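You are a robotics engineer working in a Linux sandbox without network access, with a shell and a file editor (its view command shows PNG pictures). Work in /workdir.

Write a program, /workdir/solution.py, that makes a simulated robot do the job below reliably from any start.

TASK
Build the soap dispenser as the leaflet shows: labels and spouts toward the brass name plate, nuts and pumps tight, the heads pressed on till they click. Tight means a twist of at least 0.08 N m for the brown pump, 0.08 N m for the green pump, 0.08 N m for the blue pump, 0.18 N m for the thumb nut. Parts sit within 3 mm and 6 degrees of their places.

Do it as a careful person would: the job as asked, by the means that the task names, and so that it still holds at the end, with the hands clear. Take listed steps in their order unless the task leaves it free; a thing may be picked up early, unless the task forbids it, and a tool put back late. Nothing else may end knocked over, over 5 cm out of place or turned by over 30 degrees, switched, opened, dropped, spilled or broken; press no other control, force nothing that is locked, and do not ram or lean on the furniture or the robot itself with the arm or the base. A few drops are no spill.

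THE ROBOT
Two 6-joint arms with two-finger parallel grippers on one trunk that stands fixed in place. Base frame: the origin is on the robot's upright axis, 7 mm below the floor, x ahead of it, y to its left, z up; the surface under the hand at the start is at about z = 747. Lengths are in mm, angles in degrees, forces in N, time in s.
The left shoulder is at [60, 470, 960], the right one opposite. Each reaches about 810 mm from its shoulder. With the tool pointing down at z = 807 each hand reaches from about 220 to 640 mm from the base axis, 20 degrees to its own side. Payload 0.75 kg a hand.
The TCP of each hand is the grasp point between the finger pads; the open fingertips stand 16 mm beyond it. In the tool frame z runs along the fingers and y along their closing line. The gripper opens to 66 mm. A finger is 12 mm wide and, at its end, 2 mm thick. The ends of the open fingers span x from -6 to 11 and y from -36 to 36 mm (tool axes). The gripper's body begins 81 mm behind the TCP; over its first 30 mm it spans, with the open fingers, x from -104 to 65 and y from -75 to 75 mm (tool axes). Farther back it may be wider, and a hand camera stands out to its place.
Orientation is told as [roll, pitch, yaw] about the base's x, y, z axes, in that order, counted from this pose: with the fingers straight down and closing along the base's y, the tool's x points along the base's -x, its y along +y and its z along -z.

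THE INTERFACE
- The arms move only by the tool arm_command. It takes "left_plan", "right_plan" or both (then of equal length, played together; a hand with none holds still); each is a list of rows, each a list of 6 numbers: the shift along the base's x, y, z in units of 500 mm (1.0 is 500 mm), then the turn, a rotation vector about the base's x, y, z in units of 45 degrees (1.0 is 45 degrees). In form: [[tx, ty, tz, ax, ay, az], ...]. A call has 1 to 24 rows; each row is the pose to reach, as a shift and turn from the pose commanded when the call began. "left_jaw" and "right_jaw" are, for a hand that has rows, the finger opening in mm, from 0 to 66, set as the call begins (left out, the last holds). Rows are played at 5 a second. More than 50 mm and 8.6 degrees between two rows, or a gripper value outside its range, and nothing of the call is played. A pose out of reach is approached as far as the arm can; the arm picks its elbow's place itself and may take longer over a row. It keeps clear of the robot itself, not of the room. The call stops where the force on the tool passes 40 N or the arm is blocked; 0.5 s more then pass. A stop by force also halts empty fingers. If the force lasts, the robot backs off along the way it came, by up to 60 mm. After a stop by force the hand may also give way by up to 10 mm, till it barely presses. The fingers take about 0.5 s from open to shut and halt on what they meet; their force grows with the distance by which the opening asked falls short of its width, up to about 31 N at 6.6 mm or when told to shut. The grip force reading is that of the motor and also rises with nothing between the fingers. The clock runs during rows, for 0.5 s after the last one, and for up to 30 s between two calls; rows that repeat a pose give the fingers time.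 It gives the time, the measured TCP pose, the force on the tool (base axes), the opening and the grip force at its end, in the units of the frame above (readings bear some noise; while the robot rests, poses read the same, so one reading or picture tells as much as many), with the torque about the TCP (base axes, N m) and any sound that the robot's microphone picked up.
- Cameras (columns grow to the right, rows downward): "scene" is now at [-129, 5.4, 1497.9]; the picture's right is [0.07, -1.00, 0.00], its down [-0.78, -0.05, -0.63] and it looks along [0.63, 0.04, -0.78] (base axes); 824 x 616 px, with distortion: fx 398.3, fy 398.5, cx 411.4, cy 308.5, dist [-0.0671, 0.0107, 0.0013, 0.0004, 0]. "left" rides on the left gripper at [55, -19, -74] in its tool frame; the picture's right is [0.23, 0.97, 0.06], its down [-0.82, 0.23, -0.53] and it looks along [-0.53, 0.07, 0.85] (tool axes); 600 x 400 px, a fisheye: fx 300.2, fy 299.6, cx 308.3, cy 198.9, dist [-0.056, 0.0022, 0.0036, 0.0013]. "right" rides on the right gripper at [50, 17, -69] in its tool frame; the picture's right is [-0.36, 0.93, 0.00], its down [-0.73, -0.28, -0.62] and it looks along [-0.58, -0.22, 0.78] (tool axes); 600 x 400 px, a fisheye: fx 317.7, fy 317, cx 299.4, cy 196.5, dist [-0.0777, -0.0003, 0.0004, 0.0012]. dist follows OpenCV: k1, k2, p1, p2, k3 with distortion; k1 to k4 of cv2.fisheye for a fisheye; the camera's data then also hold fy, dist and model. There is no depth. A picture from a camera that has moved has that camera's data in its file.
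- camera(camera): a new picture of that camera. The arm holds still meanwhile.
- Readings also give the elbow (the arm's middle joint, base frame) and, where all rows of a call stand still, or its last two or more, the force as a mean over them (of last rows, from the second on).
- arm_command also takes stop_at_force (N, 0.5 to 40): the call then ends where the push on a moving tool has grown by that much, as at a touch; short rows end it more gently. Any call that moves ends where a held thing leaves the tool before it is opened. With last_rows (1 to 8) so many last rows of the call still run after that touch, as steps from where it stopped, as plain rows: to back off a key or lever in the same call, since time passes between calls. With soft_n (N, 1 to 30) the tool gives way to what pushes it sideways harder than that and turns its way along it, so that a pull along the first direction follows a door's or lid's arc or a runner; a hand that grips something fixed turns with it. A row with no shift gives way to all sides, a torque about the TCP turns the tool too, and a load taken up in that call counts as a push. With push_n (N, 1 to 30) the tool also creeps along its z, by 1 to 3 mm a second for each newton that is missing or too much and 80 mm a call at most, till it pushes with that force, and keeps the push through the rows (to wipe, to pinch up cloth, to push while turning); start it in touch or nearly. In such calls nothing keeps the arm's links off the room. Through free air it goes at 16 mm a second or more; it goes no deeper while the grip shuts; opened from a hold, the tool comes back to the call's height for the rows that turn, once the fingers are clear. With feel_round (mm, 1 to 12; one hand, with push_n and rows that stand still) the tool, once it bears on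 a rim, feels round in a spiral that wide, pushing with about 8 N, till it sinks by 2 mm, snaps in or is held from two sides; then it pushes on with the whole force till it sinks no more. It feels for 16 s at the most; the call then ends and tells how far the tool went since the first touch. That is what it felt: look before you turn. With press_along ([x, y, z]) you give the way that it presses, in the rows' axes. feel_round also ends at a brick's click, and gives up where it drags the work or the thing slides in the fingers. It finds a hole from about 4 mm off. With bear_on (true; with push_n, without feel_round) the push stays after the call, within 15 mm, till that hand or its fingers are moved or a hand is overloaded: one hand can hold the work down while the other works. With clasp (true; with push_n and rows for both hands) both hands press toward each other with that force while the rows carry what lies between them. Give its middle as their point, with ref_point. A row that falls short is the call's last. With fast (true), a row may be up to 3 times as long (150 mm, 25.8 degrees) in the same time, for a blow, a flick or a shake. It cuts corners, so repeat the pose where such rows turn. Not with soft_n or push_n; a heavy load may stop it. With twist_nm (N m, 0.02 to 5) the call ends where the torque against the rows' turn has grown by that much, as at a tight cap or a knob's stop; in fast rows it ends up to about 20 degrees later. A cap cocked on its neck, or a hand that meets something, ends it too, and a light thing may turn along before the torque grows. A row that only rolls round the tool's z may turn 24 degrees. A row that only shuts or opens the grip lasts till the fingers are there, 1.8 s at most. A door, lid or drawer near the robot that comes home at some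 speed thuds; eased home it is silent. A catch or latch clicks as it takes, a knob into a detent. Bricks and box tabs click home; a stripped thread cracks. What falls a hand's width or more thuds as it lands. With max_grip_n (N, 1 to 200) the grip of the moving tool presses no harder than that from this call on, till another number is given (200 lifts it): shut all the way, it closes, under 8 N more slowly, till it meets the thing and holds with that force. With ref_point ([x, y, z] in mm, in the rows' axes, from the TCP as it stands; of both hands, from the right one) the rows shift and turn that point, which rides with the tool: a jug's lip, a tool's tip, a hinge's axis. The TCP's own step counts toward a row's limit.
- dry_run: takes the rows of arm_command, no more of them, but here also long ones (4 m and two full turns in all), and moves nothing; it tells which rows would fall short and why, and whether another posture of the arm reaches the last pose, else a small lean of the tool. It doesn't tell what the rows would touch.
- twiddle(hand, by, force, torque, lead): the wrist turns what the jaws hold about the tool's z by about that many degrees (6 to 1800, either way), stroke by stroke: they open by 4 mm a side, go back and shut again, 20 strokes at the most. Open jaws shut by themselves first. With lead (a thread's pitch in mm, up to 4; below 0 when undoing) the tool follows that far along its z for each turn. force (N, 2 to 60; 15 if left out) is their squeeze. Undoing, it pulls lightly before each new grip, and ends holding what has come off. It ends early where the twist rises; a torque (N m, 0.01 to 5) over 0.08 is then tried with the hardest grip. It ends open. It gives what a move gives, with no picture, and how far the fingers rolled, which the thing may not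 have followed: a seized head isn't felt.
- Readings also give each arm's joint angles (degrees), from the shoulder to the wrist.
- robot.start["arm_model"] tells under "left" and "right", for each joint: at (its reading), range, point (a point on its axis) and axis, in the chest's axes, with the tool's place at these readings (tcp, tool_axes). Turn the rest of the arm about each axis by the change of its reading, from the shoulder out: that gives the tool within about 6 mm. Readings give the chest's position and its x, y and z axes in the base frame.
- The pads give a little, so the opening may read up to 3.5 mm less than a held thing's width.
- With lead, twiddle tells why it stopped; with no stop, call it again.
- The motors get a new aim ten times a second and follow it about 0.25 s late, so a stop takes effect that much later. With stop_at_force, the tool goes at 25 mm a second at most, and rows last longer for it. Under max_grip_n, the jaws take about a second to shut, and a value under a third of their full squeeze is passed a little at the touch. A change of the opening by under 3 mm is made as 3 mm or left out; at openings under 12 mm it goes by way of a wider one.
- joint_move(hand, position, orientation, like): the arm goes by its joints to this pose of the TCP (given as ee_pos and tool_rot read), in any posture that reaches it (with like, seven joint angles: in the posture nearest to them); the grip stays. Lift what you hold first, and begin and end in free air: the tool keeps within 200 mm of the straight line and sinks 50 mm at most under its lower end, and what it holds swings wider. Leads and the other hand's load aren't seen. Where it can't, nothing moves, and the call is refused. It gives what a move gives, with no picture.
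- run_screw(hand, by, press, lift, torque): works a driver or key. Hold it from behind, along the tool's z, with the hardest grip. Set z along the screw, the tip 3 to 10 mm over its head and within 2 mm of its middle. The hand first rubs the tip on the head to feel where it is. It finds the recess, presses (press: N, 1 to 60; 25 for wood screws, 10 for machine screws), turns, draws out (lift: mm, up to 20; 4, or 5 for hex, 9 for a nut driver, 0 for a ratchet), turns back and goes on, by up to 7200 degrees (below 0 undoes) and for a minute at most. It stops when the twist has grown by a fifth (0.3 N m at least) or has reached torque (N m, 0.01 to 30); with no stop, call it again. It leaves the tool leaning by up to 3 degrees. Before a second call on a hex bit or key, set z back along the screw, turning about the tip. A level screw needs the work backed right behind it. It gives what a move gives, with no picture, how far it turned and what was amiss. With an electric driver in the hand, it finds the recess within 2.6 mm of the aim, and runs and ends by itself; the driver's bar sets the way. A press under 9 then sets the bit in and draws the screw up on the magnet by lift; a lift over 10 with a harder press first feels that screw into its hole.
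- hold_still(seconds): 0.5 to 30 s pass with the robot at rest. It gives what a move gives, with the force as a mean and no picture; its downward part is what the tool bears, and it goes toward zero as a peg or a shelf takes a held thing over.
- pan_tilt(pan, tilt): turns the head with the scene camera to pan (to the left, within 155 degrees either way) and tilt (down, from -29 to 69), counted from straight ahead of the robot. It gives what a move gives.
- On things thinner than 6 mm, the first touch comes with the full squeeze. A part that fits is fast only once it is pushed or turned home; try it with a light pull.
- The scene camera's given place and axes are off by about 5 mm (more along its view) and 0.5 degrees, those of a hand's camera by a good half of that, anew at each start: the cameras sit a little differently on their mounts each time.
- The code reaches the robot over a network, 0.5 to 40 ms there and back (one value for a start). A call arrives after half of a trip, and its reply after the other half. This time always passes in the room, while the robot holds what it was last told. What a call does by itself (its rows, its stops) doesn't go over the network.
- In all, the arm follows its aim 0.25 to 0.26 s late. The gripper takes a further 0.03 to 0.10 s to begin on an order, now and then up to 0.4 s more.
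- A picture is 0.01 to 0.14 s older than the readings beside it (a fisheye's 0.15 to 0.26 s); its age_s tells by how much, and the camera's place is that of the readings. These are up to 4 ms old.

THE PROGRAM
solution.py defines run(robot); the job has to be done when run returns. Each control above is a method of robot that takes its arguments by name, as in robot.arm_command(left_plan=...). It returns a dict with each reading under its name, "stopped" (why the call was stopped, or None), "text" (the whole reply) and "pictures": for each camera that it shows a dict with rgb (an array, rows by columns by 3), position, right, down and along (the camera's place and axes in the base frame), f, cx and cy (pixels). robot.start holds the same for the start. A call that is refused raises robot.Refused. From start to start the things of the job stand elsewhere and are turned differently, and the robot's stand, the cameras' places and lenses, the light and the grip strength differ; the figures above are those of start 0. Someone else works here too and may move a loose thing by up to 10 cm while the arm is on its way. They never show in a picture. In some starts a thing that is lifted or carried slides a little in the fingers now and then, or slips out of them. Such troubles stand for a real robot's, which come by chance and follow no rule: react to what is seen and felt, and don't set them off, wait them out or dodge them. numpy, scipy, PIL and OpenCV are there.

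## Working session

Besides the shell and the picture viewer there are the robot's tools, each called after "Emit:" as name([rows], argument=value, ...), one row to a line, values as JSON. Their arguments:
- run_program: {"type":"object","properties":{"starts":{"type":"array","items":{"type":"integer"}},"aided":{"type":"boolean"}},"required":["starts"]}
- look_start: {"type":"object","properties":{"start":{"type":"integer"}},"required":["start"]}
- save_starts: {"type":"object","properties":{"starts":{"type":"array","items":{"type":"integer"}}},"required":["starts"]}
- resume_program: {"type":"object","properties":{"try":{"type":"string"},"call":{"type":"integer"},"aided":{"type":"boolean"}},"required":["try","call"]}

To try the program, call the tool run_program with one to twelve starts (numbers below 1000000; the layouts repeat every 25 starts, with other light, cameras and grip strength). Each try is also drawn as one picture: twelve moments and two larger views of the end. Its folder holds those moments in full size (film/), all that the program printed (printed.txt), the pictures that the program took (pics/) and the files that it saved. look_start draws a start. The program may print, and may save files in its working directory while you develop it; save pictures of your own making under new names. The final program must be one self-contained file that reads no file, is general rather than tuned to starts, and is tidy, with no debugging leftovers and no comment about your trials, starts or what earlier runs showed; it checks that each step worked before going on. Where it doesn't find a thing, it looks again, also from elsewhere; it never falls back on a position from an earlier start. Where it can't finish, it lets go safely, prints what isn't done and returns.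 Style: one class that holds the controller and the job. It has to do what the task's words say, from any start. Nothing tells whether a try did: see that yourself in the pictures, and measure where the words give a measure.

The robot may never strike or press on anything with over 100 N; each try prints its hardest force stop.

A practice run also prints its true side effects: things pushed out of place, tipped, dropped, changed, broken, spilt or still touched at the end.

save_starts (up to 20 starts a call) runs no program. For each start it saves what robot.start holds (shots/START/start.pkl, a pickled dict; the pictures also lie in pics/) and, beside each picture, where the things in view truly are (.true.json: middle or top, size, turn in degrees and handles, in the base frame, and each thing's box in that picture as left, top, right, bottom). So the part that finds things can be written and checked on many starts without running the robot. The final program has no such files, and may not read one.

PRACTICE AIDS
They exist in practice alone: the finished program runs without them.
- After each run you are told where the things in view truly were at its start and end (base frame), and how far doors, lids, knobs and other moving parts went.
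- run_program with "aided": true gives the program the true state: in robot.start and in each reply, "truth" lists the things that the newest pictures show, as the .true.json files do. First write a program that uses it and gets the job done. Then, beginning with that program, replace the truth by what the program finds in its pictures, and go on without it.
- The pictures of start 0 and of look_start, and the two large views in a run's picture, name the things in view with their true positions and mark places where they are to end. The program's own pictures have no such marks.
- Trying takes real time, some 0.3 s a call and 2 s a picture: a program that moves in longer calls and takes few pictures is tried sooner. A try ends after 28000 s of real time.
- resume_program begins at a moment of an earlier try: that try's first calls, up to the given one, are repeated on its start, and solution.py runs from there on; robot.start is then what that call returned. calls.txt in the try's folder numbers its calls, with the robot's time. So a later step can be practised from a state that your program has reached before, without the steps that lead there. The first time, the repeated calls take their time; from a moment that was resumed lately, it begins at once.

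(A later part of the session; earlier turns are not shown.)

```bash
cd /workdir && cat src/50* src/55*
```

```text
COLOURS = dict(brown=BROWN, green=GREEN, blue=BLUE)
SLACK = np.array([0.8, 0.8, 0.8, 0.15, 0.15, 0.15])
CELL, STROKE, GYRATION = 15, 158, 81
SURE, GOOD_FIT, POOR_FIT = 0.6, 0.5, 0.3


class Dispenser:
    """The controller and the job."""

    def __init__(self, robot):
        self.robot, self.reading = robot, robot.start
        self.random = np.random.default_rng(0)
        self.covariance, self.frames, self.things = np.zeros((0, 0)), [], []
        self.table = self.add_frame(shift(Z * 741), (0, 0, 10, 0, 0, 0))
        self.scene = self.add_frame(ROOM, (5, 5, 8, 0.5, 0.5, 0.5), tint=None)
        self.arms = [self.add_arm(name) for name in ("left", "right")]
        self.deck_top, self.deck_contrast = self.arms[0].shoulder[2, 3] - 127, None
        self.deck = placed(DECK, shift(Z * self.deck_top))
        self.fixtures = np.concatenate([self.deck] + [
            placed(rod(0, -130, 20, 95, BLACK).solids, arm.shoulder) for arm in self.arms])
        self.cells = grid(range(185, 800, CELL), range(-690, 640, CELL), [0])
        self.unseen, self.bare = np.ones(len(self.cells)), np.zeros(len(self.cells))
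        self.ceiling, self.reserved, self.clicks, self.mishaps = 210, [], 0, 0
        self.site = self.home = None
        self.leaflet = self.add_thing("leaflet", make_leaflet(), PALE)
        self.base = self.add_thing("base", make_base(), SLATE)
        self.stand = self.add_thing("pump stand", make_stand(), WOOD)
        self.bar = self.add_thing("lock bar", make_bar(), PALE, [(0, 0, 107.5)])
        self.bottles, self.pumps, self.heads = (
            [self.add_thing(f"{colour} {kind}", make(paint), paint, [(x, 0, level)])
             for (colour, paint), x in zip(COLOURS.items(), POCKETS)]
            for kind, make, level in (("bottle", make_bottle, 12), ("pump", make_pump, 120),
                                      ("head", make_head, 146)))
        self.nuts = [self.add_thing(f"{name} nut", make_nut(), BRASS, grid(POSTS, [0], [113.5]))
                     for name in ("first", "second")]
        self.parts = self.bottles + [self.bar] + self.nuts + self.pumps + self.heads
        for bottle, pump, head in zip(self.bottles, self.pumps, self.heads):
            pump.support, head.support = bottle, pump

    # What is known, and how well

    def add_slot(self, sigma):
        slot = len(self.covariance) + np.arange(6)
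        self.covariance = np.pad(self.covariance, (0, 6))
        self.covariance[slot, slot] = np.square(sigma)
        return slot

    def add_frame(self, pose, sigma, **more):
        self.frames.append(Record(pose=pose, slot=self.add_slot(sigma), **more))
        return self.frames[-1]

    def add_arm(self, name):
        shoulder = shift(np.add(self.reading["chest position"],
                                self.reading["arm_model"][name]["point"][1]))
        view = make_view(self.reading["pictures"][name])
        mount = invert(self.read_tool(name)) @ view.pose
        arm = Record(name=name, shoulder=shoulder, lag=np.zeros(6), load=None, parked=False,
                     grip=None, haven=None, view=view, stiction=np.ones(6), bias=np.zeros(6),
                     slot=self.add_slot((1, 0.7, 0.8, 2.5, 2.5, 2.5)),
                     root=self.add_frame(shoulder, (5, 5, 2.5, 0.3, 0.3, 0)),
                     slack=self.add_frame(ROOM, SLACK),
                     camera=self.add_frame(mount, (2.5, 2.5, 3, 0.35, 0.35, 0.35), tint=None))
        arm.joints = inverse(invert(shoulder) @ self.read_tool(name))
        arm.fingers = self.add_frame(ROOM, np.zeros(6), name=name, kind="fingers", paint=BLACK,
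                                     hand=arm, mounted=False, done=False)
        return arm

    def add_thing(self, name, body, paint, places=()):
        kind = name.split()[-1]
        twins = TWINS.get(kind, ROOM[None])
        self.things.append(self.add_frame(
            ROOM, np.zeros(6), name=name, kind=kind, shape=body, paint=paint, places=places,
            rests=grounded(body, RESTS.get(kind, ROOM[None])), twins=twins,
            votes=np.zeros(len(twins)), mark=MARKS.get(kind), round=kind in ("nut", "pump"),
            grips=GRIPS.get(kind), fitting=FITTINGS.get(kind), support=None, seat=shift(-100 * Z),
            found=False, upset=0, hand=None, mounted=False, fast=False, done=False, fit=0, trust=0))
        return self.things[-1]

    def read_tool(self, name):
        pose = shift(self.reading[f"{name}_ee_pos"])
        angles = self.reading[f"{name}_tool_rot"]
        pose[:3, :3] = Rotation.from_euler("xyz", angles, degrees=True).as_matrix()
        return pose @ DOWN

    def opening(self, arm):
        return self.reading[f"{arm.name}_opening"]

    def tool(self, arm):
        """Where the tool truly is."""
        return arm.root.pose @ forward(arm.joints + arm.bias)[2] @ arm.slack.pose

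    def parent(self, thing):
        """The frame that holds a thing's pose: a tool, the base or the room."""
        return self.tool(thing.hand) if thing.hand else self.base.pose if thing.mounted else ROOM

    def pose(self, thing):
        return self.parent(thing) @ thing.pose

    def solids(self, thing, grow=0.0):
        return placed(thing.shape.solids, self.pose(thing), grow)

    def riders(self, thing):
        """The parts that are done and make one body with a thing."""
        return [part for part in self.parts if part.done and thing is self.base]

    def whole(self, thing):
        return join(thing.shape, *[moved(part.shape, part.pose) for part in self.riders(thing)])

    def known(self):
        return [thing for thing in self.things if thing.found]

    def loosen(self, frame, sigma):
        """Adds doubt about a frame: along each of its axes, or along each of some steps."""
        steps = sigma if np.ndim(sigma) == 2 else np.diag(sigma)
        self.covariance[np.ix_(frame.slot, frame.slot)] += steps.T @ steps

    def freedom(self, thing, reach=1):
        """The steps that a thing may well have made unseen, within what holds it."""
        if thing.hand:
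            swing = leverage(ROOM, shift(11 * Z), thing.pose[:3, 3])[:, 4] * 6 * reach
            spin = np.r_[0, 0, 0, thing.pose[:3, 2]] * 10 * (thing.kind == "head")
            return np.r_[4 * np.eye(6)[[0, 2]], [swing, spin]] * (thing.kind != "fingers")
        if thing.mounted:
            return np.diag([0.5, 0.5, 1, 0, 0, 8 if thing.kind == "head" else 2 * (not thing.round)])
        tipped = 3 * bool(thing.upset)
        return np.diag([2.5 * reach, 2.5 * reach, tipped, tipped, tipped, 3 * np.sqrt(reach)])

    def jolt(self, size):
        """Allows for the base and its parts having shifted under the hand."""
        self.loosen(self.base, (size, size, 0, 0, 0, size / 2))
        for part in self.riders(self.base):
            self.loosen(part, self.freedom(part) * (0.5, 0.5, 0, 0, 0, 0.3))

    def assume(self, thing, pose, sigma, hand=None, under=None):
        """Starts the estimate of a thing afresh: in a hand, on the table or on the base."""
        thing.pose, thing.hand, thing.found, thing.mounted = pose, hand, True, under is self.base
        link = np.eye(len(self.covariance))
        link[thing.slot] = 0
        if under is self.table:
            link[np.ix_(thing.slot, under.slot)] = leverage(ROOM, under.pose, pose[:3, 3])
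        self.covariance = link @ self.covariance @ link.T
        self.loosen(thing, sigma)

    def correct(self, step):
        for frame in self.frames:
            frame.pose = nudge(frame.pose, step[frame.slot])
        for arm in self.arms:
            arm.bias = arm.bias + step[arm.slot]

    def call(self, control, **arguments):
        """Runs a control. An arm's small unmodelled errors change as it travels."""
        self.reading = getattr(self.robot, control)(**arguments)
        self.clicks += any(word in str(self.reading.get("heard")) for word in ("snap", "click"))
        for arm in self.arms:
            joints = inverse(invert(arm.shoulder) @ self.read_tool(arm.name))
            kept = np.exp(-length(joints - arm.joints) / 60 - 0.03)
            arm.joints, slot = joints, arm.slack.slot
            arm.slack.pose = nudge(ROOM, gap(arm.slack.pose, ROOM) * kept)
            self.covariance[slot] *= kept
            self.covariance[:, slot] *= kept
            self.loosen(arm.slack, SLACK * np.sqrt(1 - kept ** 2))
        return self.reading

    # Seeing

    def snap(self, arm):
        """A new picture from an arm's camera, or from the scene camera if there is no arm."""
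        name = arm.name if arm else "scene"
        view = make_view(self.robot.camera(camera=name)["pictures"][name])
        view.arm, view.given = arm, view.pose
        self.aim(view)
        self.screen(view)
        camera = arm.camera if arm else self.scene
        spots = grid(range(230, 720, 14), range(-520, 520, 14), [self.table.pose[2, 3]])
        spots = spots[inside(view, project(view, spots))]
        spots = spots[~hidden(self.screens(view), view.pose[:3, 3], spots)]
        if len(spots) > 40 or camera.tint is None:
            tint = tints(sample(view.image, project(view, spots)))
            camera.tint = np.median(tint[tint[:, 2] >= np.percentile(tint[:, 2], 40)], 0)
        if not arm:
            spots = grid(range(-50, 150, 14), range(-250, 250, 14), [self.deck_top])
            tint = tints(sample(view.image, project(view, spots)))
            self.deck_contrast = np.median(tint, 0) - camera.tint
        appraise(view, camera.tint, self.deck_contrast)
        return view

    def aim(self, view):
        arm = view.arm
        view.pose = self.tool(arm) @ arm.camera.pose if arm else view.given @ self.scene.pose

    def screen(self, view):
        for arm in self.arms:
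            arm.fingers.shape = join(*[moved(body, shift(Y * side * self.opening(arm) / 2))
                                       for side, body in FINGERS.items()])
        view.solids = {thing.name: self.solids(thing, 0.7)
                       for thing in self.known() + [arm.fingers for arm in self.arms]}
        view.solids["deck"] = self.deck

    def screens(self, view, thing=None):
        own = [part.name for part in [thing, *self.riders(thing)] if part]
        return np.concatenate([solids for name, solids in view.solids.items() if name not in own])

    def sensitivity(self, view, thing):
        """The step of a thing against the camera, for each error in the estimate."""
        matrix, arm, pivot = np.zeros((6, len(self.covariance))), view.arm, self.pose(thing)[:3, 3]
        matrix[:, thing.slot] = leverage(self.parent(thing), thing.pose, pivot)
        if thing.mounted:
            matrix[:, self.base.slot] = leverage(ROOM, self.base.pose, pivot)
        if not arm:
            matrix[:, self.scene.slot] = -leverage(view.given, self.scene.pose, pivot)
            return matrix
        tool = self.tool(arm)
        matrix[:, arm.camera.slot] = -leverage(tool, arm.camera.pose, pivot)
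        if not thing.hand:
            joints = arm.joints + arm.bias
            lever = leverage(arm.root.pose, forward(joints)[2], pivot)
            matrix[:, arm.slot] = -lever @ jacobian(joints)
            matrix[:, arm.root.slot] = -leverage(ROOM, arm.root.pose, pivot)
            matrix[:, arm.slack.slot] = -leverage(tool, arm.slack.pose, pivot)
        return matrix

    def look(self, arm=None):
        """Takes a picture, follows the known things in it and seeks those that are missing."""
        view = self.snap(arm)
        if arm and not arm.load and self.opening(arm) > 15:
            self.follow(view, arm.fingers)
        sizes = {}
        for thing in self.known():
            thing.fit = 0
            if thing.hand in (None, arm):
                part = visible(view, thing.shape, self.pose(thing), self.screens(view, thing))
                sizes[thing.name] = extent(view, part, self.pose(thing))
        for thing in sorted(self.known(), key=lambda thing: -sizes.get(thing.name, 0)):
            if sizes.get(thing.name, 0) > 8:
                self.judge(view, thing, self.follow(view, thing))
        for thing in self.things:
            for leaning in range(max(thing.upset, 1)):
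                if not thing.hand and not thing.mounted and thing.trust < SURE + 0.15 * bool(thing.upset):
                    self.seek(view, thing, leaning)
        cells = carry(self.table.pose, self.cells)
        quality = sight(view, self.screens(view), cells, Z)
        self.unseen *= 1 - 0.9 * quality
        self.bare += quality * sample(view.paints[TABLE], project(view, cells))
        self.note("look", view)
        return view

    def follow(self, view, thing):
        """Fits a thing near where it is expected. A good fit goes into the estimate."""
        def search(samples, reach, lead):
            play = matrix[:, thing.slot] @ self.freedom(thing, reach).T
            wider, samples = doubt + play @ play.T + 0.7 ** 2 * np.eye(6), thinned(samples, 120)
            jitter = np.linalg.cholesky(wider).T
            seeds = nudge(pose, self.random.normal(0, 1.2, (400, 6)) @ jitter)
            best = climb(lambda poses: likeness(view, samples, thing.paint, poses), seeds,
                         jitter / 2, self.random)
            other = fit_edges(view, body, best, pose, wider, screens, 0.7 * held)
            return other if other.fit > sighting.fit + lead else sighting

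        pose, body, screens = self.pose(thing), self.whole(thing), self.screens(view, thing)
        matrix, held = self.sensitivity(view, thing), bool(view.arm) and thing is view.arm.load
        doubt = matrix @ self.covariance @ matrix.T + 0.4 ** 2 * np.eye(6)
        sighting = fit_edges(view, body, pose, pose, doubt, screens, 0.7 * held)
        scale = view.focal[0] / length(pose[:3, 3] - view.pose[:3, 3])
        blur = np.sqrt(np.trace(doubt[:3, :3]))
        if len(sighting.part.edges) and (sighting.fit < 0.65 or blur * scale > 6):
            sighting = search(sighting.part, 1, 0.025 if held else 0.05)
            if sighting.fit < 0.45 and not thing.mounted and (scale > 1.5 or thing is self.base):
                sighting = search(body if held else sighting.part, 6, 0.12)
        sighting.fit *= sighting.share > 0.2 or length(gap(sighting.pose, pose)) < 4
        sighting.fit **= 0.55 if held else 1  # a load is out of focus and in the shade
        if sighting.fit > GOOD_FIT:
            if not held or self.changed(view, sighting):
                self.absorb(view, thing, sighting)
        elif (blur > 11 or scale < 0.5 or grazing(view, pose[:3, 3])
              or colouring(view, sighting.part, pose, BLACK) > -0.5):
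            sighting.share = 0
        return sighting

    def changed(self, view, sighting):
        """Whether a hand's load shows in a new place. The same sight twice tells nothing more."""
        arm, edges = view.arm, sighting.part.edges
        if arm.sighted is not None:
            _, pixels, normals, weights = trace(view, edges, sighting.pose)
            offsets = np.sum((pixels - trace(view, edges, view.pose @ arm.sighted)[1]) * normals, -1)
            if np.average(offsets ** 2, weights=weights) < 1.9 ** 2:
                return False
            self.note("slid", arm.load, np.average(offsets ** 2, weights=weights) ** 0.5)
            self.loosen(arm.load, self.freedom(arm.load) / 2)
        arm.sighted = invert(view.pose) @ sighting.pose
        return True

    def absorb(self, view, thing, sighting):
        """The filter's update. A thing that is far from where it should be has been moved,
        if it can move that way; otherwise the sighting counts less."""
        weights, force = edge_pull(view, sighting.part.edges, sighting.pose, 1)
        relative, offset = invert(view.pose) @ sighting.pose, np.zeros(len(self.covariance))
        for stage in range(6):
            matrix = self.sensitivity(view, thing)
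            miss = gap(view.pose @ relative, self.pose(thing)) + matrix @ offset
            doubt = matrix @ self.covariance @ matrix.T
            damping = np.linalg.inv(np.eye(6) + weights @ doubt)
            pull = damping @ (force + weights @ miss)
            surprise = pull @ doubt @ pull / 20
            if surprise > 1 and stage == 0 and not thing.done:
                self.note("jump", thing, sighting.pose, pull @ doubt @ pull, *miss)
                own = np.linalg.solve(matrix[:, thing.slot], miss[:, None])
                ways = self.freedom(thing) / np.maximum(length(self.freedom(thing)), 1)[:, None]
                self.loosen(thing, (0.5 + 2 * abs(unit(ways) @ own)) * ways)
            elif surprise > 1 and stage < 3 and thing.paint != BLACK:
                self.note("odd", thing, int(20 * surprise))
                weights, force = weights / (2 * surprise), force / (2 * surprise)
            else:
                step = self.covariance @ matrix.T @ pull
                self.correct(step - offset)
                self.aim(view)
                offset = step
        link = matrix @ self.covariance
        self.covariance -= link.T @ (damping @ weights + weights @ damping.T) / 2 @ link
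        self.screen(view)

    def judge(self, view, thing, sighting):
        """Notes how well a thing suits the picture, and which way its mark faces."""
        thing.fit = sighting.fit
        if sighting.fit <= GOOD_FIT and sighting.share > 0.6:
            thing.trust *= 0 if sighting.fit < POOR_FIT else 0.8 if thing.trust < SURE else 1
        if thing.upset and not thing.hand and sighting.share > 0.6:
            thing.trust = min(thing.trust, sighting.fit + 0.03)
        if sighting.fit > GOOD_FIT:
            thing.trust = max(thing.trust, sighting.worth)
        if sighting.fit > GOOD_FIT and thing.mark and (thing.upset or not thing.round):
            thing.votes += [marking(view, thing, self.pose(thing) @ twin, self.screens(view, thing))
                            for twin in thing.twins]
            best = thing.votes.argmax()
            thing.pose, thing.votes = thing.pose @ thing.twins[best], np.roll(thing.votes, -best)

    def stances(self, thing, leaning):
        """Poses in which to look for a thing: its usual one, or any after an upset."""
        rests = thing.rests if thing.upset else thing.rests[:1]
        if leaning:
            rests = turn(self.random.normal(0, 22, (300, 3))) @ self.random.choice(rests, 300)
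            rests = shift(110 * Z * self.random.random((300, 1)) ** 6) @ grounded(thing.shape, rests)
        elif thing is self.bar:
            rests = shift(np.outer((14, 0), Z))
        return self.table.pose @ rests

    def seek(self, view, thing, leaning):
        """Searches the picture for a thing, flat on the table or leaning on something."""
        body, before = self.whole(thing), thing.pose
        others = [other for other in without(self.known(), [thing, *self.riders(thing)])
                  if other.trust]
        blanked = blank(view, [(other.shape, self.pose(other), other.paint) for other in others
                               if other.paint in (thing.paint, *PAINTS[thing.paint][2])])
        screens = np.concatenate([self.deck] + [view.solids[other.name] for other in others])
        taken = np.concatenate([self.deck] + [self.solids(other, -1) for other in others
                                              if other.trust > SURE])
        middle = thing.shape.skin[thing.shape.skin[:, 7] == thing.paint, :3].mean(0)
        size = length(thing.shape.skin[:, :3] - middle).mean()
        jitter = np.diag(np.repeat([2 + size / 10, min(500 / size, 30)], 3)
                         * (1, 1, leaning, leaning / 2, leaning / 2, 1))
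        doubt = np.diag((5, 5, 6, 6, 6, 5) if thing.upset else (5, 5, 3, 1, 1, 5)) ** 2
        coarse, best = moved(thinned(body, 130), shift(-middle)), None
        yaws = (-120, -60) if thing is self.leaflet else (0, 360)
        seeds = guesses(blanked, thing, self.stances(thing, leaning), yaws, screens,
                        self.random) @ shift(middle)
        for _ in range(6 if thing.upset else 3):
            if len(seeds) < 20 or (best and best.fit > 0.7 + 0.1 * thing.upset):
                break
            pose = climb(lambda poses: likeness(blanked, coarse, thing.paint, poses)
                         * in_area(thing, poses[..., :3, 3]), seeds, jitter, self.random)
            seeds = seeds[(length(seeds[:, :3, 3] - pose[:3, 3]) > 20 + size)
                          | (seeds[:, :3, 2] @ pose[:3, 2] < (0.7 if thing.upset else -1))]
            overlap = np.mean(clearance(taken, carry(pose, coarse.skin[:, :3])) < 0)
            pose = pose @ shift(-middle)
            sighting = fit_edges(blanked, body, pose, pose, doubt, self.screens(view, thing))
            sighting.worth *= 1 - 0.1 * leaning - 0.05 * (pose[2, 2] < thing.rests[0, 2, 2] - 0.5)
            self.note("seek", thing, pose, sighting.fit, sighting.share, sighting.worth, overlap,
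                      slant(pose[:3, 2]) / 100)
            if (sighting.fit * min(0.5 + sighting.share, 1) > GOOD_FIT + 0.05 * leaning
                    and sighting.share > 0.4 and overlap < 0.1
                    and sighting.worth > (best.worth if best else 0)):
                best, start = sighting, pose
        if best and best.worth > thing.trust + 0.04:
            tipped = 8 if leaning else 2 if thing.upset else 0.25
            raised = 8 if thing is self.bar else tipped
            self.assume(thing, start, (30, 30, raised, tipped, tipped, 15), under=self.table)
            thing.votes[:] = 0
            self.absorb(view, thing, best)
            thing.pose = max(thing.pose @ thing.twins, key=lambda pose: pose[:, 0] @ before[:, 0])
            self.judge(view, thing, best)

    def note(self, *what):
        pass
```

```bash
cd /workdir && cat src/60* src/65*
```

```text
    # Moving. Paths are lists of joint angles as the arm reads them.

    def solve(self, arm, poses):
        return inverse(invert(arm.root.pose) @ poses @ invert(arm.slack.pose)) - arm.bias

    def obstacles(self, *but):
        """The solids of the room and of the things in it. The table's top comes first."""
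        return np.concatenate([placed(TABLE_TOP, self.table.pose), self.fixtures]
                              + [self.solids(thing) for thing in without(self.known(), but)
                                 if not thing.hand])

    def balls(self, arm, jaw=0):
        """The balls of a hand and its load."""
        load = hull(arm.load, arm.load.pose) if arm.load else np.zeros((0, 4))
        return np.r_[hand_balls(max(jaw, self.opening(arm))), load]

    def room(self, arm, path, balls, solids):
        """The free distance round the forearm and the hand's balls, at each posture."""
        elbow, wrist, tool = forward(path + arm.bias)
        forearm = carry(arm.root.pose, np.linspace(wrist, elbow, 5, axis=-2))
        points = np.concatenate([carry(arm.root.pose @ tool, balls[:, :3]), forearm], -2)
        return np.min(clearance(solids, points) - np.r_[balls[:, 3], [40] * 5], -1)

    def band(self, arm, joints):
        return friction(joints)[0] * arm.stiction

    def play(self, arm, path, jaw=None, force=None, **options):
        """Runs a path and tells whether it was stopped.

        The rows aim past each joint's dead band, and past its give under the force.
        """
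        start, lag, plan = commanded(arm.joints, arm.lag), arm.lag, [np.zeros(6)]
        for before, joints in zip([arm.joints, *path], path):
            band = self.band(arm, joints)
            moves = abs(joints - before) > 0.02
            lag = np.where(moves, np.sign(joints - before) * band, np.clip(lag, -band, band))
            if force is not None:
                lag = give(joints, force)
            step = gap(commanded(joints, lag), start)
            count = int(max(length((step - plan[-1]).reshape(2, 3)) / (47, 8.1))) + 1
            plan += list(np.linspace(plan[-1], step, count + 1)[1:])
        if jaw is not None:
            options[f"{arm.name}_jaw"] = float(jaw)
        return self.send(arm, plan[1:], path[-1] + lag, **options)

    def send(self, arm, steps, aim, **options):
        """Plays steps from the commanded pose, which end with the joints aimed at these angles."""
        plan = np.array([*steps[:23], steps[:24][-1]]) / np.repeat([500, 45], 3)
        reply = self.call("arm_command", **{f"{arm.name}_plan": plan.tolist()}, **options)
        stopped = bool(reply["stopped"]) or "out of reach" in reply["text"] or len(steps) > 24
        arm.lag = -friction(arm.joints)[1] * bool(reply["stopped"]) if stopped else aim - arm.joints
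        return stopped

    def roll(self, arm, angle, pace=23, pitch=0, **options):
        """Turns the wrist alone to an angle, following a thread. Tells whether it was stopped."""
        start, by = commanded(arm.joints, arm.lag), angle - arm.joints[5] - arm.lag[5]
        step = np.r_[start[:3, 2] * pitch / 360, start[:3, 2]] * by
        aim = inverse(nudge(start, step)) - friction(arm.joints)[1]
        steps = np.linspace(0 * step, step, int(abs(by) / pace) + 2)[1:]
        return self.send(arm, steps, aim, **options)

    def swing(self, arm, path, jaw=None):
        """Runs a path through free air. What the joints fall short shows their friction."""
        before = arm.lag / self.band(arm, arm.joints)
        if self.play(arm, path, jaw):
            raise RuntimeError(f"the {arm.name} arm was stopped: {self.reading['stopped']}")
        if self.reading[f"{arm.name}_force"][2] > 15:
            raise RuntimeError(f"the {arm.name} hand has come down on something")
        band, short = self.band(arm, arm.joints), path[-1] - arm.joints
        change = (arm.lag - short) / band - np.clip(before, -1, 1)
        if length(path[-1] - path[0]) < 15 and abs(before[1]) < 1.5:
            learnt = 0.5 * short * change / (change ** 2 + 1) / np.maximum(band, 0.5)
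            arm.stiction = np.clip(arm.stiction * np.exp(np.clip(learnt, -0.2, 0.2)), 0.6, 2.2)
        arm.lag = np.clip(arm.lag, -band, band)

    def stay(self, arm, rows=1, **options):
        """Holds the commanded pose, while the fingers or a push do their work."""
        options[f"{arm.name}_plan"] = [[0.0] * 6] * rows
        return self.call("arm_command", **options)

    def jaw(self, arm, opening, **options):
        self.stay(arm, 3, **{f"{arm.name}_jaw": float(opening)}, **options)

    def push(self, arm, joints, force):
        self.play(arm, [joints] * 3, force=-Z * force)

    def line(self, arm, goal, pace=20):
        """A straight path to a tool pose, with so many mm to a row."""
        step = gap(goal, self.tool(arm))
        count = int(np.clip(max(length(step[:3]) / pace, length(step[3:]) / 5) + 1, 1, 20))
        path = self.solve(arm, nudge(self.tool(arm), np.linspace(0 * step, step, count + 1)[1:]))
        if headroom(path).min() < -8:
            raise RuntimeError(f"the {arm.name} hand can't reach its goal")
        return path

    def glide(self, arm, goal, pace=20):
        self.swing(arm, self.line(arm, goal, pace))

    def trim(self, arm, goal, tip=ROOM):
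        """Corrects a small sideways miss of a point of the tool without the sticky shoulder."""
        joints, weights = arm.joints + arm.bias, np.array([1, 1, 0.2, 0.7, 0.7, 1.5])
        here = self.tool(arm) @ tip
        rates = leverage(arm.root.pose, forward(joints)[2], here[:3, 3]) @ jacobian(joints)
        rates = rates * weights[:, None] * (1, 0, 1, 1, 1, 1)
        step = np.linalg.solve(rates.T @ rates + 0.3 * np.eye(6),
                               rates.T @ (gap(goal @ tip, here) * weights))
        self.swing(arm, [arm.joints + step * (abs(step) > 0.02)])

    def settle(self, arm, goal, tolerance=1.0, pace=20):
        """Brings the tool to a pose in free air, creeping up on it against the friction."""
        for _ in range(6):
            miss = gap(goal, self.tool(arm))
            if abs(miss[2]) > 1 + tolerance or length(miss) > 5:
                self.glide(arm, goal, pace)
            elif max(length(miss[:2]), length(miss[3:])) > tolerance:
                self.trim(arm, goal)
            else:
                break

    def route(self, arm, goal, jaw):
        """A path to a posture that keeps the arm and its load clear of everything."""
        balls, solids, ends = self.balls(arm, jaw), self.obstacles(), np.array([arm.joints, goal])
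        spare, best, found = self.room(arm, ends, balls, solids), None, 0
        for attempt in range(300):
            raising = self.random.uniform(0, min(4 * attempt, 40), (2, 1))
            vias = ends + raising * (0, -1, 0.3, 0, 0.7, 0)
            vias += self.random.normal(0, min(attempt / 6, 15), (2, 6)) * (0.5, 0, 1, 0.5, 0.7, 1)
            path = through(np.r_[ends[:1], np.clip(vias, LOWEST, HIGHEST), ends[1:]])
            places = forward(refined(path, 3))[2][:, :3, 3]
            needed = np.min(spare[:, None] - 2 + length(places - places[[0, -1], None]) / 5, 0)
            lack = np.max(np.minimum(needed, 35) - self.room(arm, refined(path, 3), balls, solids))
            cost = len(path) + 10 * max(lack, 0)
            if not best or cost < best.cost:
                best = Record(path=path[1:], cost=cost, lack=lack)
            found += lack <= 0
            if found > 3 or (found and not attempt):
                break
        if best.lack > 8:
            raise RuntimeError(f"no free way for the {arm.name} hand")
        return best.path

    def travel(self, arm, goal, jaw=None):
        """Takes an arm to a posture, after parking the other one."""
        for other in self.arms:
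            if other is not arm and not other.parked:
                self.park(other)
        arm.parked = False
        self.follow_route(arm, goal, jaw)

    def follow_route(self, arm, goal, jaw):
        path, arm.haven = self.route(arm, goal, jaw or 0), None
        for piece in np.array_split(path, len(path) // 17 + 1):
            self.swing(arm, piece, jaw)
        arm.haven = self.tool(arm)[:3, 3]

    def retreat(self, arm):
        """Takes a hand straight back to where its last travel ended."""
        tool = self.tool(arm)
        if arm.haven is not None and length(arm.haven - tool[:3, 3]) > 10:
            self.glide(arm, shift(arm.haven - tool[:3, 3]) @ tool, 12)

    def park(self, arm):
        side = np.sign(arm.shoulder[1, 3])
        self.follow_route(arm, inverse(shift((200, 50 * side, 100)) @ DOWN), None)
        arm.parked = True

    # Finding things

    def inspect(self, points, normals, weights, arm=None, distance=(200, 340), choices=40):
        """Looks from where a hand's camera best sees these points of a surface."""
        count, solids, options = 600, self.obstacles(), []
        astray = any(not thing.trust for thing in (self.base, self.stand, *self.bottles))
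        lowest = self.table.pose[2, 3] + max(self.ceiling, 150 * astray)
        for arm in [arm] if arm else self.arms:
            targets = self.random.choice(points, count, p=weights / weights.sum())
            lean, tilt, spin = self.random.uniform((-35, -15, -150), (35, 70, 150), (count, 3)).T
            poses = (turn(Z, heading(targets - arm.shoulder[:3, 3])) @ turn(X, lean)
                     @ turn(Y, -tilt) @ DOWN @ turn(Z, spin))
            eyes = poses @ arm.camera.pose @ shift(Z * self.random.uniform(*distance, (count, 1)))
            poses = shift(targets - eyes[:, :3, 3]) @ poses
            path, balls = self.solve(arm, poses), self.balls(arm)
            fine = (headroom(path) > 8) & (poses[:, 2, 3] > lowest)
            path, poses = path[fine][:choices], poses[fine][:choices]
            if not len(path):
                continue
            for joints, pose, room in zip(path, poses, self.room(arm, path, balls, solids)):
                arm.view.pose = pose @ arm.camera.pose
                screens = np.r_[solids, placed(arm.fingers.shape.solids, pose)]
                gain = weights @ sight(arm.view, screens, points, normals) * (room > 30)
                effort = 1 + length(joints - arm.joints) / 600 + 0.3 * arm.parked
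                options.append(Record(arm=arm, joints=joints, worth=gain / effort))
        best = max(options, key=lambda option: option.worth, default=None)
        if best and best.worth > 0:
            self.travel(best.arm, best.joints)
            self.look(best.arm)

    def overview(self):
        for arm in self.arms:
            if not arm.parked:
                self.park(arm)
        self.look()

    def scan(self, weights, arm=None, choices=40):
        """Looks at the table where it hasn't been seen well."""
        weights = weights * (self.unseen + 1e-3) * (self.bare > -0.3) + 1e-9
        chosen = self.random.choice(len(weights), 500, p=weights / weights.sum())
        points = carry(self.table.pose, self.cells[chosen] + 10 * Z)
        self.inspect(points, Z, np.ones(len(points)), arm, choices=choices)

    def survey(self):
        """Finds everything, and teaches the filter each arm's errors from a few postures."""
        self.call("pan_tilt", pan=0, tilt=52)
        self.overview()
        for arm in self.arms:
            for _ in range(6):
                points = np.array([thing.pose[:3, 3] + 40 * Z for thing in self.known()
                                   if thing.trust] + [(400, 0, 800)])
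                self.inspect(points, Z, np.exp(-length(points - arm.shoulder[:3, 3]) / 300), arm,
                             (240, 380), choices=4)
                self.ceiling -= 8
        for thing in self.things[1:]:
            self.find(thing)
        self.ceiling, self.home = 70, self.stand.pose
        self.fixtures = np.r_[self.fixtures, placed(BAR_REST, self.bar.pose)]

    def examine(self, thing, paints=range(BLUE + 1)):
        """Takes a close look at a thing, or at its faces with these paints."""
        skin = moved(thing.shape, self.pose(thing)).skin
        skin = thinned(shape(skin=[skin[np.isin(skin[:, 7], paints)]]), 150).skin
        size = length(np.ptp(skin[:, :3], axis=0))
        self.inspect(skin[:, :3] + 2 * skin[:, 3:6], skin[:, 3:6], skin[:, 6],
                     distance=(130 + size / 2, 280 + size / 2))

    def find(self, thing):
        """Looks for a thing till it is beyond doubt: where it was, then ever farther off and
        in ever stranger stances."""
        if thing.found and not thing.trust:
            self.unseen[:] = 1
        for attempt in range(24):
            if thing.trust > SURE - attempt / 200:
                break
            thing.upset = max(thing.upset, min(attempt // (2 if thing.found else 8), 2))
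            if thing.trust and attempt % 3 < 2:
                self.examine(thing)
            elif attempt % 6 == 2:
                self.overview()
            else:
                centre = thing.pose[:2, 3] if thing.found else (420, 0)
                radius = 100 + 40 * attempt if thing.found else 600
                self.scan(np.exp(-(length(self.cells[:, :2] - centre) / radius) ** 2))
        else:
            raise LookupError(f"the {thing.name} is nowhere to be seen")
        if thing.round and abs(thing.pose[2, 2]) < 0.9:
            thing.pose = thing.pose @ turn(Z, heading(-thing.pose[2]))

    def read_mark(self, thing):
        """Finds a thing and its mark, and tells whether it is sure which way round it is."""
        for attempt in range(7):
            self.find(thing)
            lead = thing.votes[0] - thing.votes[1:].max(initial=0 if attempt < 3 else -np.inf)
            matters = thing.upset if thing.round else slant(thing.pose[:3, 2]) < 30
            if not (thing.mark and matters) or lead > (20 if thing.round else 100):
                return True
            self.examine(thing, [thing.mark] + [thing.paint] * thing.round)
        return False
```

```bash
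cd /workdir && cat src/70*
```

```text
    # Planning moves

    def table_edge(self):
        """The outline of the bare table that has been seen, as an upright solid."""
        bare = np.uint8(self.bare > 0.3).reshape(len(set(self.cells[:, 0])), -1)
        bare = cv2.morphologyEx(bare, cv2.MORPH_OPEN, np.ones((5, 5)), borderValue=0)
        return np.insert(ConvexHull(self.cells[bare.ravel() > 0, :2]).equations, 2, 0, 1)[None]

    def effort(self, arm, tools):
        tilt = slant(-tools[..., :3, 2])
        return strain(self.solve(arm, tools)) + np.where(tilt > 76, np.inf, (tilt / 50) ** 2)

    def takings(self, arm, thing, grips, others):
        """Grips on a thing where the hand fits in, and their costs: the easiest and some more."""
        tools = self.pose(thing) @ np.array([grip.pose for grip in grips])
        costs = self.effort(arm, tools) + [grip.cost for grip in grips]
        jaws = np.array([grip.jaw for grip in grips]) * np.isfinite(costs)
        solids = np.r_[others, self.solids(thing)]
        for jaw in set(jaws) - {0}:
            room = self.room(arm, self.solve(arm, tools[jaws == jaw]), hand_balls(jaw), solids)
            costs[jaws == jaw] += np.where(room < 0, np.inf, np.exp(-abs(room)))
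        costs += self.random.uniform(0, 0.2 + self.mishaps, len(grips))
        usable = np.argsort(costs)[:np.isfinite(costs).sum()]
        usable = np.r_[usable[:40], self.random.permutation(usable[40:])[:40]]
        return [grips[index] for index in usable], costs[usable]

    def access(self, thing, others):
        """The cost of the easiest way to take a thing from among these solids."""
        best = np.inf
        for arm in self.arms:
            for grip, cost in zip(*self.takings(arm, thing, thing.grips, others)):
                way = cost + 1.5 < best and self.way(arm, thing, thing.pose, grip, others, 0)
                best = min(best, cost + way.risk) if way else best
        return best

    def way(self, arm, thing, pose, grip, others, rise):
        """The shifts that lead out from a grip on a thing at this pose, and their risk.

        With a rise, the thing is in the dispenser and the way leads that far straight up.
        """
        tool, balls = pose @ grip.pose, hand_balls(grip.jaw)
        solids = others if thing.hand else np.r_[others, placed(thing.shape.solids, pose)]
        if self.room(arm, self.solve(arm, tool[None]), balls, solids)[0] < 0:
            return None
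        flat = [unit(axis * (1, 1, 0)) for axis in (-tool[:3, 2], pose[:3, 2], -pose[:3, 2])]
        direct = [70 * Z, -80 * tool[:3, 2]] + [130 * pose[:3, 2]] * int(0.2 < pose[2, 2] < 0.98)
        outs, ways = direct + [size * axis for size in (70, 150) for axis in flat], []
        for rank, out in enumerate([rise * Z] if rise else outs):
            shifts = np.outer((0, 0.12, 0.3, 0.5, 0.75, 1), out)
            if rank >= len(direct):
                shifts = shifts[[0, 1, 2, 3, 5, 5]] + np.outer((0, 12, 12, 12, 12, 60), Z)
            path = self.solve(arm, shift(shifts) @ tool)
            if headroom(path).min() < 0:
                continue
            room = self.room(arm, path, balls, solids[1:])
            if not rise:
                track = refined(np.r_[shifts, shifts[-1:] + 45 * Z], 4)
                load = clearance(others[1:], hull(thing, pose)[:, :3] + track[:, None]).min(-1)
                load += np.where(length(track) < 20, 3, -3)
                room = np.minimum(room, load[1:].reshape(-1, 4).min(-1))
            if room.min() > 0 and room[-1] > 4:
                ways.append(Record(shifts=shifts, risk=rank / 5 + 3 * np.exp(-room / 3).max()))
                if room.min() > 4:
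                    break
        return min(ways, key=lambda way: way.risk, default=None)

    def plan(self, thing, goals, grips, costs=0, rise=0, keep_off=()):
        """The easiest move of a thing to one of the goals: an arm, a grip and both ways."""
        others, moves = self.obstacles(thing), []
        crowded = np.concatenate([others, *keep_off])
        for arm in [thing.hand] if thing.hand else self.arms:
            if thing.hand:
                usable = [altered(arm.grip, pose=invert(thing.pose))]
                taking, ways_in = 0, {0: Record(risk=0)}
            else:
                (usable, taking), ways_in = self.takings(arm, thing, grips, others), {}
            poses = np.reshape([grip.pose for grip in usable], (-1, 4, 4))
            totals = (taking + self.effort(arm, goals[:, None] @ poses)
                      + np.reshape(costs, (-1, 1)) + 0.2 * arm.parked)
            trials = np.zeros(len(goals))
            for row, column in zip(*np.unravel_index(np.argsort(totals, None), totals.shape)):
                total, grip = totals[row, column], usable[column]
                if trials.sum() > 200 or total + 0.3 >= min([move.cost for move in moves] + [np.inf]):
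                    break
                if trials[row] > 3 + 400 / len(goals):
                    continue
                if column not in ways_in:
                    ways_in[column] = self.way(arm, thing, self.pose(thing), grip, others,
                                               thing.mounted and thing.fitting.rise)
                way_in = ways_in[column]
                way_out = way_in and self.way(arm, thing, goals[row], grip, crowded, rise)
                trials[row] += 20 if way_out else bool(way_in)
                if way_out:
                    moves.append(Record(arm=arm, grip=grip, goal=goals[row], way_in=way_in,
                                        way_out=way_out, cost=total + way_in.risk + way_out.risk))
        return min(moves, key=lambda move: move.cost, default=None)

    def seats(self, thing):
        """The poses on the base where a part may go and no other one is."""
        taken = [other.seat[:3, 3] for other in self.parts if other.mounted and other is not thing]
        return np.concatenate([shift(place) @ thing.fitting.spins for place in thing.places
                               if all(length(spot - place) > 5 for spot in taken)])

    def free_spots(self, thing, rests, keep_off):
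        """Resting poses on bare table, and their costs for being near other things or the edge."""
        cells = self.cells[(self.bare > 0.3) & (self.cells[:, 0] < 620)
                           & (abs(self.cells[:, 1]) < 580)]
        spots = (self.table.pose @ shift(self.random.choice(cells, 2500))
                 @ turn(Z, self.random.uniform(0, 360, 2500)) @ self.random.choice(rests, 2500))
        points = carry(spots, hull(thing, ROOM)[:, :3])
        margin = -clearance(self.table_edge(), points).max(-1) - (45 if thing.round else 30)
        solids = np.concatenate([self.obstacles(thing)[1:], *keep_off])
        shadows = points * (1, 1, 0) + carry(self.table.pose, 6 * Z)
        room = np.minimum(clearance(solids, shadows), clearance(solids, points)).min(-1)
        fine = (room > 20) & (margin > 0)
        return spots[fine], 3 * np.exp(-room[fine] / 30) + 4 * np.exp(-margin[fine] / 30)

    def plan_mount(self, thing):
        return self.plan(thing, self.site @ self.seats(thing),
                         [grip for grip in thing.grips if grip.final], rise=thing.fitting.rise)

    def onward(self, thing, poses, site):
        """Each arm's effort to mount a part from each of these poses, by its reach alone."""
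        tools = np.array([grip.pose for grip in thing.grips if grip.final])
        seats, efforts = site @ self.seats(thing)[:, None] @ tools, []
        for arm in self.arms:
            mounting = np.maximum(*[self.effort(arm, shift(Z * height) @ seats)
                                    for height in (0, thing.fitting.rise)]).min(0)
            best = np.argsort(mounting + self.random.uniform(0, 2, len(tools)))[:60]
            taking = self.effort(arm, poses[:, None] @ tools[best])
            efforts.append(np.min(taking + mounting[best], -1))
        return np.array(efforts)

    def plan_relay(self, thing, rests, waiting):
        """A move to a free spot away from the waiting things; if possible, one to mount from."""
        keep_off = self.reserved + [self.solids(other, 40) for other in waiting]
        spots, costs = self.free_spots(thing, rests, keep_off + [placed(STAND_PLACE, self.home)])
        costs += length(spots[:, :3, 3] - self.pose(thing)[:3, 3]) / 500
        costs += self.random.uniform(0, 0.5, len(costs))
        if not thing.fitting:
            return self.plan(thing, spots, thing.grips, costs, keep_off=keep_off)
        onward, moves = self.onward(thing, spots, self.site), []
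        astray = 12 + length(spots[:, :2, 3] - (330, 0)) / 40
        for _ in range(8):
            move = self.plan(thing, spots, thing.grips, costs + np.minimum(onward.min(0), astray),
                             keep_off=keep_off)
            if not move:
                break
            if self.plan_mount(altered(thing, pose=move.goal, hand=None, mounted=False)):
                return move
            moves.append(move)
            spacing = length(spots[:, :3, 3] - move.goal[:3, 3])
            costs += 2 * (spacing < 50)
            onward[onward[:, spacing < 1].min(1).argmin()] += 2
        return moves[self.random.integers(len(moves))] if moves else None

    def plan_tug(self, thing):
        """A drag of a badly placed part into the open and toward an arm."""
        pinches = [altered(grip, pose=invert(thing.pose) @ shift(carry(thing.pose, (x, 0, z)))
                           @ grip.pose) for x, z, width in HANDLES.get(thing.kind, ())
                   for grip in grips(width, ROUND, TILTS, [1, 5], play=9, leeway=18)]
        steps = np.concatenate([circle(24) * size for size in (35, 80)])
        tracks = shift(np.linspace(0 * steps, steps, 8, axis=1)) @ thing.pose
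        points = carry(tracks, hull(thing, ROOM)[:, :3])
        room = np.minimum(clearance(self.obstacles(thing)[1:], points),
                          -clearance(self.table_edge(), points)).min(-1)
        span = np.min([length(points[:, -1].mean(1) - arm.shoulder[:3, 3]) for arm in self.arms], 0)
        costs = abs(span - 480) / 25 + 8 * np.exp(-room[:, -1] / 30)
        free = room.min(-1) > np.minimum(room[:, 0] - 1, 8)
        return self.plan(thing, tracks[free, -1], pinches, costs[free]) if pinches else None

    # Picking up and putting down

    def confirm(self, arm, thing, planned):
        """Looks whether a thing still is where a move was planned for."""
        self.look(arm)
        if not thing.trust or max(departure(thing, self.pose(thing), planned)) > 15:
            raise RuntimeError(f"the {thing.name} isn't where it was")

    def shut(self, arm, thing):
        self.jaw(arm, 0)
        if abs(self.opening(arm) + 1 - arm.grip.width) > arm.grip.leeway:
            thing.trust, thing.fit, thing.upset = 0, 0, max(thing.upset, 1)
            raise RuntimeError(f"the grip missed the {thing.name}")

    def grasp(self, thing, move):
        """Closes a hand on a thing, and tells the thing's pose in it."""
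        arm, grip, shifts, planned = move.arm, move.grip, move.way_in.shifts, self.pose(thing)
        self.note("move", thing, arm, move.cost, move.goal[:3, 3], grip.width,
                  slant(-(planned @ grip.pose)[:3, 2]), shifts[-1])
        arm.grip = grip
        self.travel(arm, self.solve(arm, shift(shifts[-1]) @ planned @ grip.pose), grip.jaw)
        self.confirm(arm, thing, planned)
        path = self.solve(arm, shift(shifts) @ self.pose(thing) @ grip.pose)
        if self.room(arm, path, self.balls(arm), self.obstacles(thing)[1:]).min() < -4:
            raise RuntimeError(f"something has come in the way to the {thing.name}")
        if length(shifts[-1] * (1, 1, 0)) > 60:
            self.swing(arm, through([arm.joints, path[-2]]))
        self.settle(arm, shift(shifts[2]) @ self.pose(thing) @ grip.pose, 2)
        self.confirm(arm, thing, planned)
        self.settle(arm, self.pose(thing) @ grip.pose, 1.0, 8)
        held = invert(self.tool(arm)) @ self.pose(thing)
        self.shut(arm, thing)
        self.note("gripped", thing, self.opening(arm), gap(held, invert(grip.pose)))
        return shift(-Y * carry(held @ grip.pose, 11 * Z)) @ held

    def pick(self, thing, move):
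        arm, held = move.arm, self.grasp(thing, move)
        self.assume(thing, held, (0.8, 0.3, 0.8, 0.7, 1, 0.7), hand=arm)
        arm.load, arm.sighted, start = thing, None, self.tool(arm)
        for offset in move.way_in.shifts[[1, -2, -1]]:
            self.glide(arm, shift(offset) @ start, 12)
        self.look(arm)

    def holding(self, arm, pose):
        """The tool pose that brings the arm's load to this pose."""
        return pose @ invert(arm.load.pose)

    def release(self, arm, pose, sigma, under):
        thing, arm.load = arm.load, None
        thing.upset = int(under is self.table and thing.upset > 0)
        self.assume(thing, pose, sigma, under=under)
        self.let_go(arm)

    def let_go(self, arm):
        self.jaw(arm, arm.grip.jaw)
        self.retreat(arm)
        self.look(arm)

    def relay(self, thing, move):
        """Carries a thing to another place on the table."""
        arm, shifts = move.arm, move.way_out.shifts
        if not thing.hand:
            self.pick(thing, move)
        self.travel(arm, self.solve(arm, self.holding(arm, shift(shifts[-1]) @ move.goal)))
        self.look(arm)
        self.settle(arm, self.holding(arm, shift(shifts[1]) @ move.goal), 2)
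        self.play(arm, self.line(arm, self.holding(arm, shift(-Z) @ move.goal), 3))
        self.push(arm, arm.joints, 0)
        self.jaw(arm, self.opening(arm) + 4)
        thing.trust = 0
        rest = self.table.pose @ grounded(thing.shape, invert(self.table.pose) @ move.goal)
        self.release(arm, rest, (3, 3, 0.3, 0.2, 0.2, 5), self.table)

    def pull(self, thing, move):
        """Drags a thing along the table, as hard as that takes."""
        arm, aim = move.arm, move.goal @ invert(self.grasp(thing, move))
        ahead = unit(gap(aim, self.tool(arm))[:3] * (1, 1, 0))
        for force in range(5 * (thing is self.base), 22, 4):
            if gap(aim, self.tool(arm))[:3] @ ahead > 4:
                self.play(arm, self.line(arm, aim, 5) + give(arm.joints, force * ahead))
        self.push(arm, arm.joints, 0)
        thing.pose, thing.trust = shift(gap(self.tool(arm), aim)[:3] * (1, 1, 0)) @ move.goal, 0
        self.loosen(thing, (4, 4, 0, 0, 0, 3))
        arm.haven = self.tool(arm)[:3, 3] + move.way_out.shifts[-1]
        self.let_go(arm)

    def set_aside(self, thing, *waiting):
        """Moves a thing to a free spot. A neighbour that keeps the hand off it goes first.

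        What can't be set down in its usual stance is laid on its side, or else dragged.
        """
        for attempt in range(7):
            self.find(thing)
            if blocker := len(waiting) < 2 and attempt < 2 and self.blocker(thing, waiting):
                self.set_aside(blocker, thing, *waiting)
            elif move := self.plan_relay(thing, thing.rests[:3 if attempt > 2 else 1], waiting):
                return self.relay(thing, move)
            elif move := attempt > 3 and self.plan_tug(thing):
                return self.pull(thing, move)
        raise RuntimeError(f"the {thing.name} can't be moved")

    def put_down(self, thing):
        """Frees a hand of its load: in its usual stance, on its side, or at last as it hangs."""
        hanging = grounded(thing.shape, shift(-self.pose(thing)[None, :3, 3]) @ self.pose(thing))
        for rests in (thing.rests[:1], thing.rests, hanging):
            for height in (0, 6, 12):
                if move := self.plan_relay(thing, shift(Z * height) @ rests, ()):
                    return self.relay(thing, move)
                thing.upset = 1
        raise RuntimeError(f"the {thing.name} can't be put down")

    def loose_parts(self):
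        return [part for part in self.parts if not (part.mounted or part.hand or part is self.bar)]

    def distance(self, thing, solids):
        return clearance(solids, hull(thing, self.pose(thing))[:, :3]).min()

    def blocker(self, thing, waiting):
        """The neighbour that keeps the hands off a thing, if any. The stand is the last resort."""
        cost = min(self.access(thing, self.obstacles(thing)), 15)
        movable = self.loose_parts() + [self.stand] * int(cost + 2 * self.mishaps > 9)
        others = sorted(without(movable, (thing, *waiting)),
                        key=lambda other: self.distance(thing, self.solids(other)))[:5]
        for gone in [[other] for other in others] + [others[:count] for count in range(2, 6)]:
            if cost > 3.5 and gone and self.access(thing, self.obstacles(thing, *gone)) < cost - 2.5:
                return gone[-1]
        return None

    def restore_stand(self):
        """Puts the pump stand back if it has been moved."""
        for _ in range(4):
            self.find(self.stand)
            if length(gap(self.stand.pose, self.home)) < 22:
                return
            move = self.plan(self.stand, self.home[None], self.stand.grips)
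            if move:
                self.relay(self.stand, move)
        raise RuntimeError("the pump stand isn't back in its place")
```

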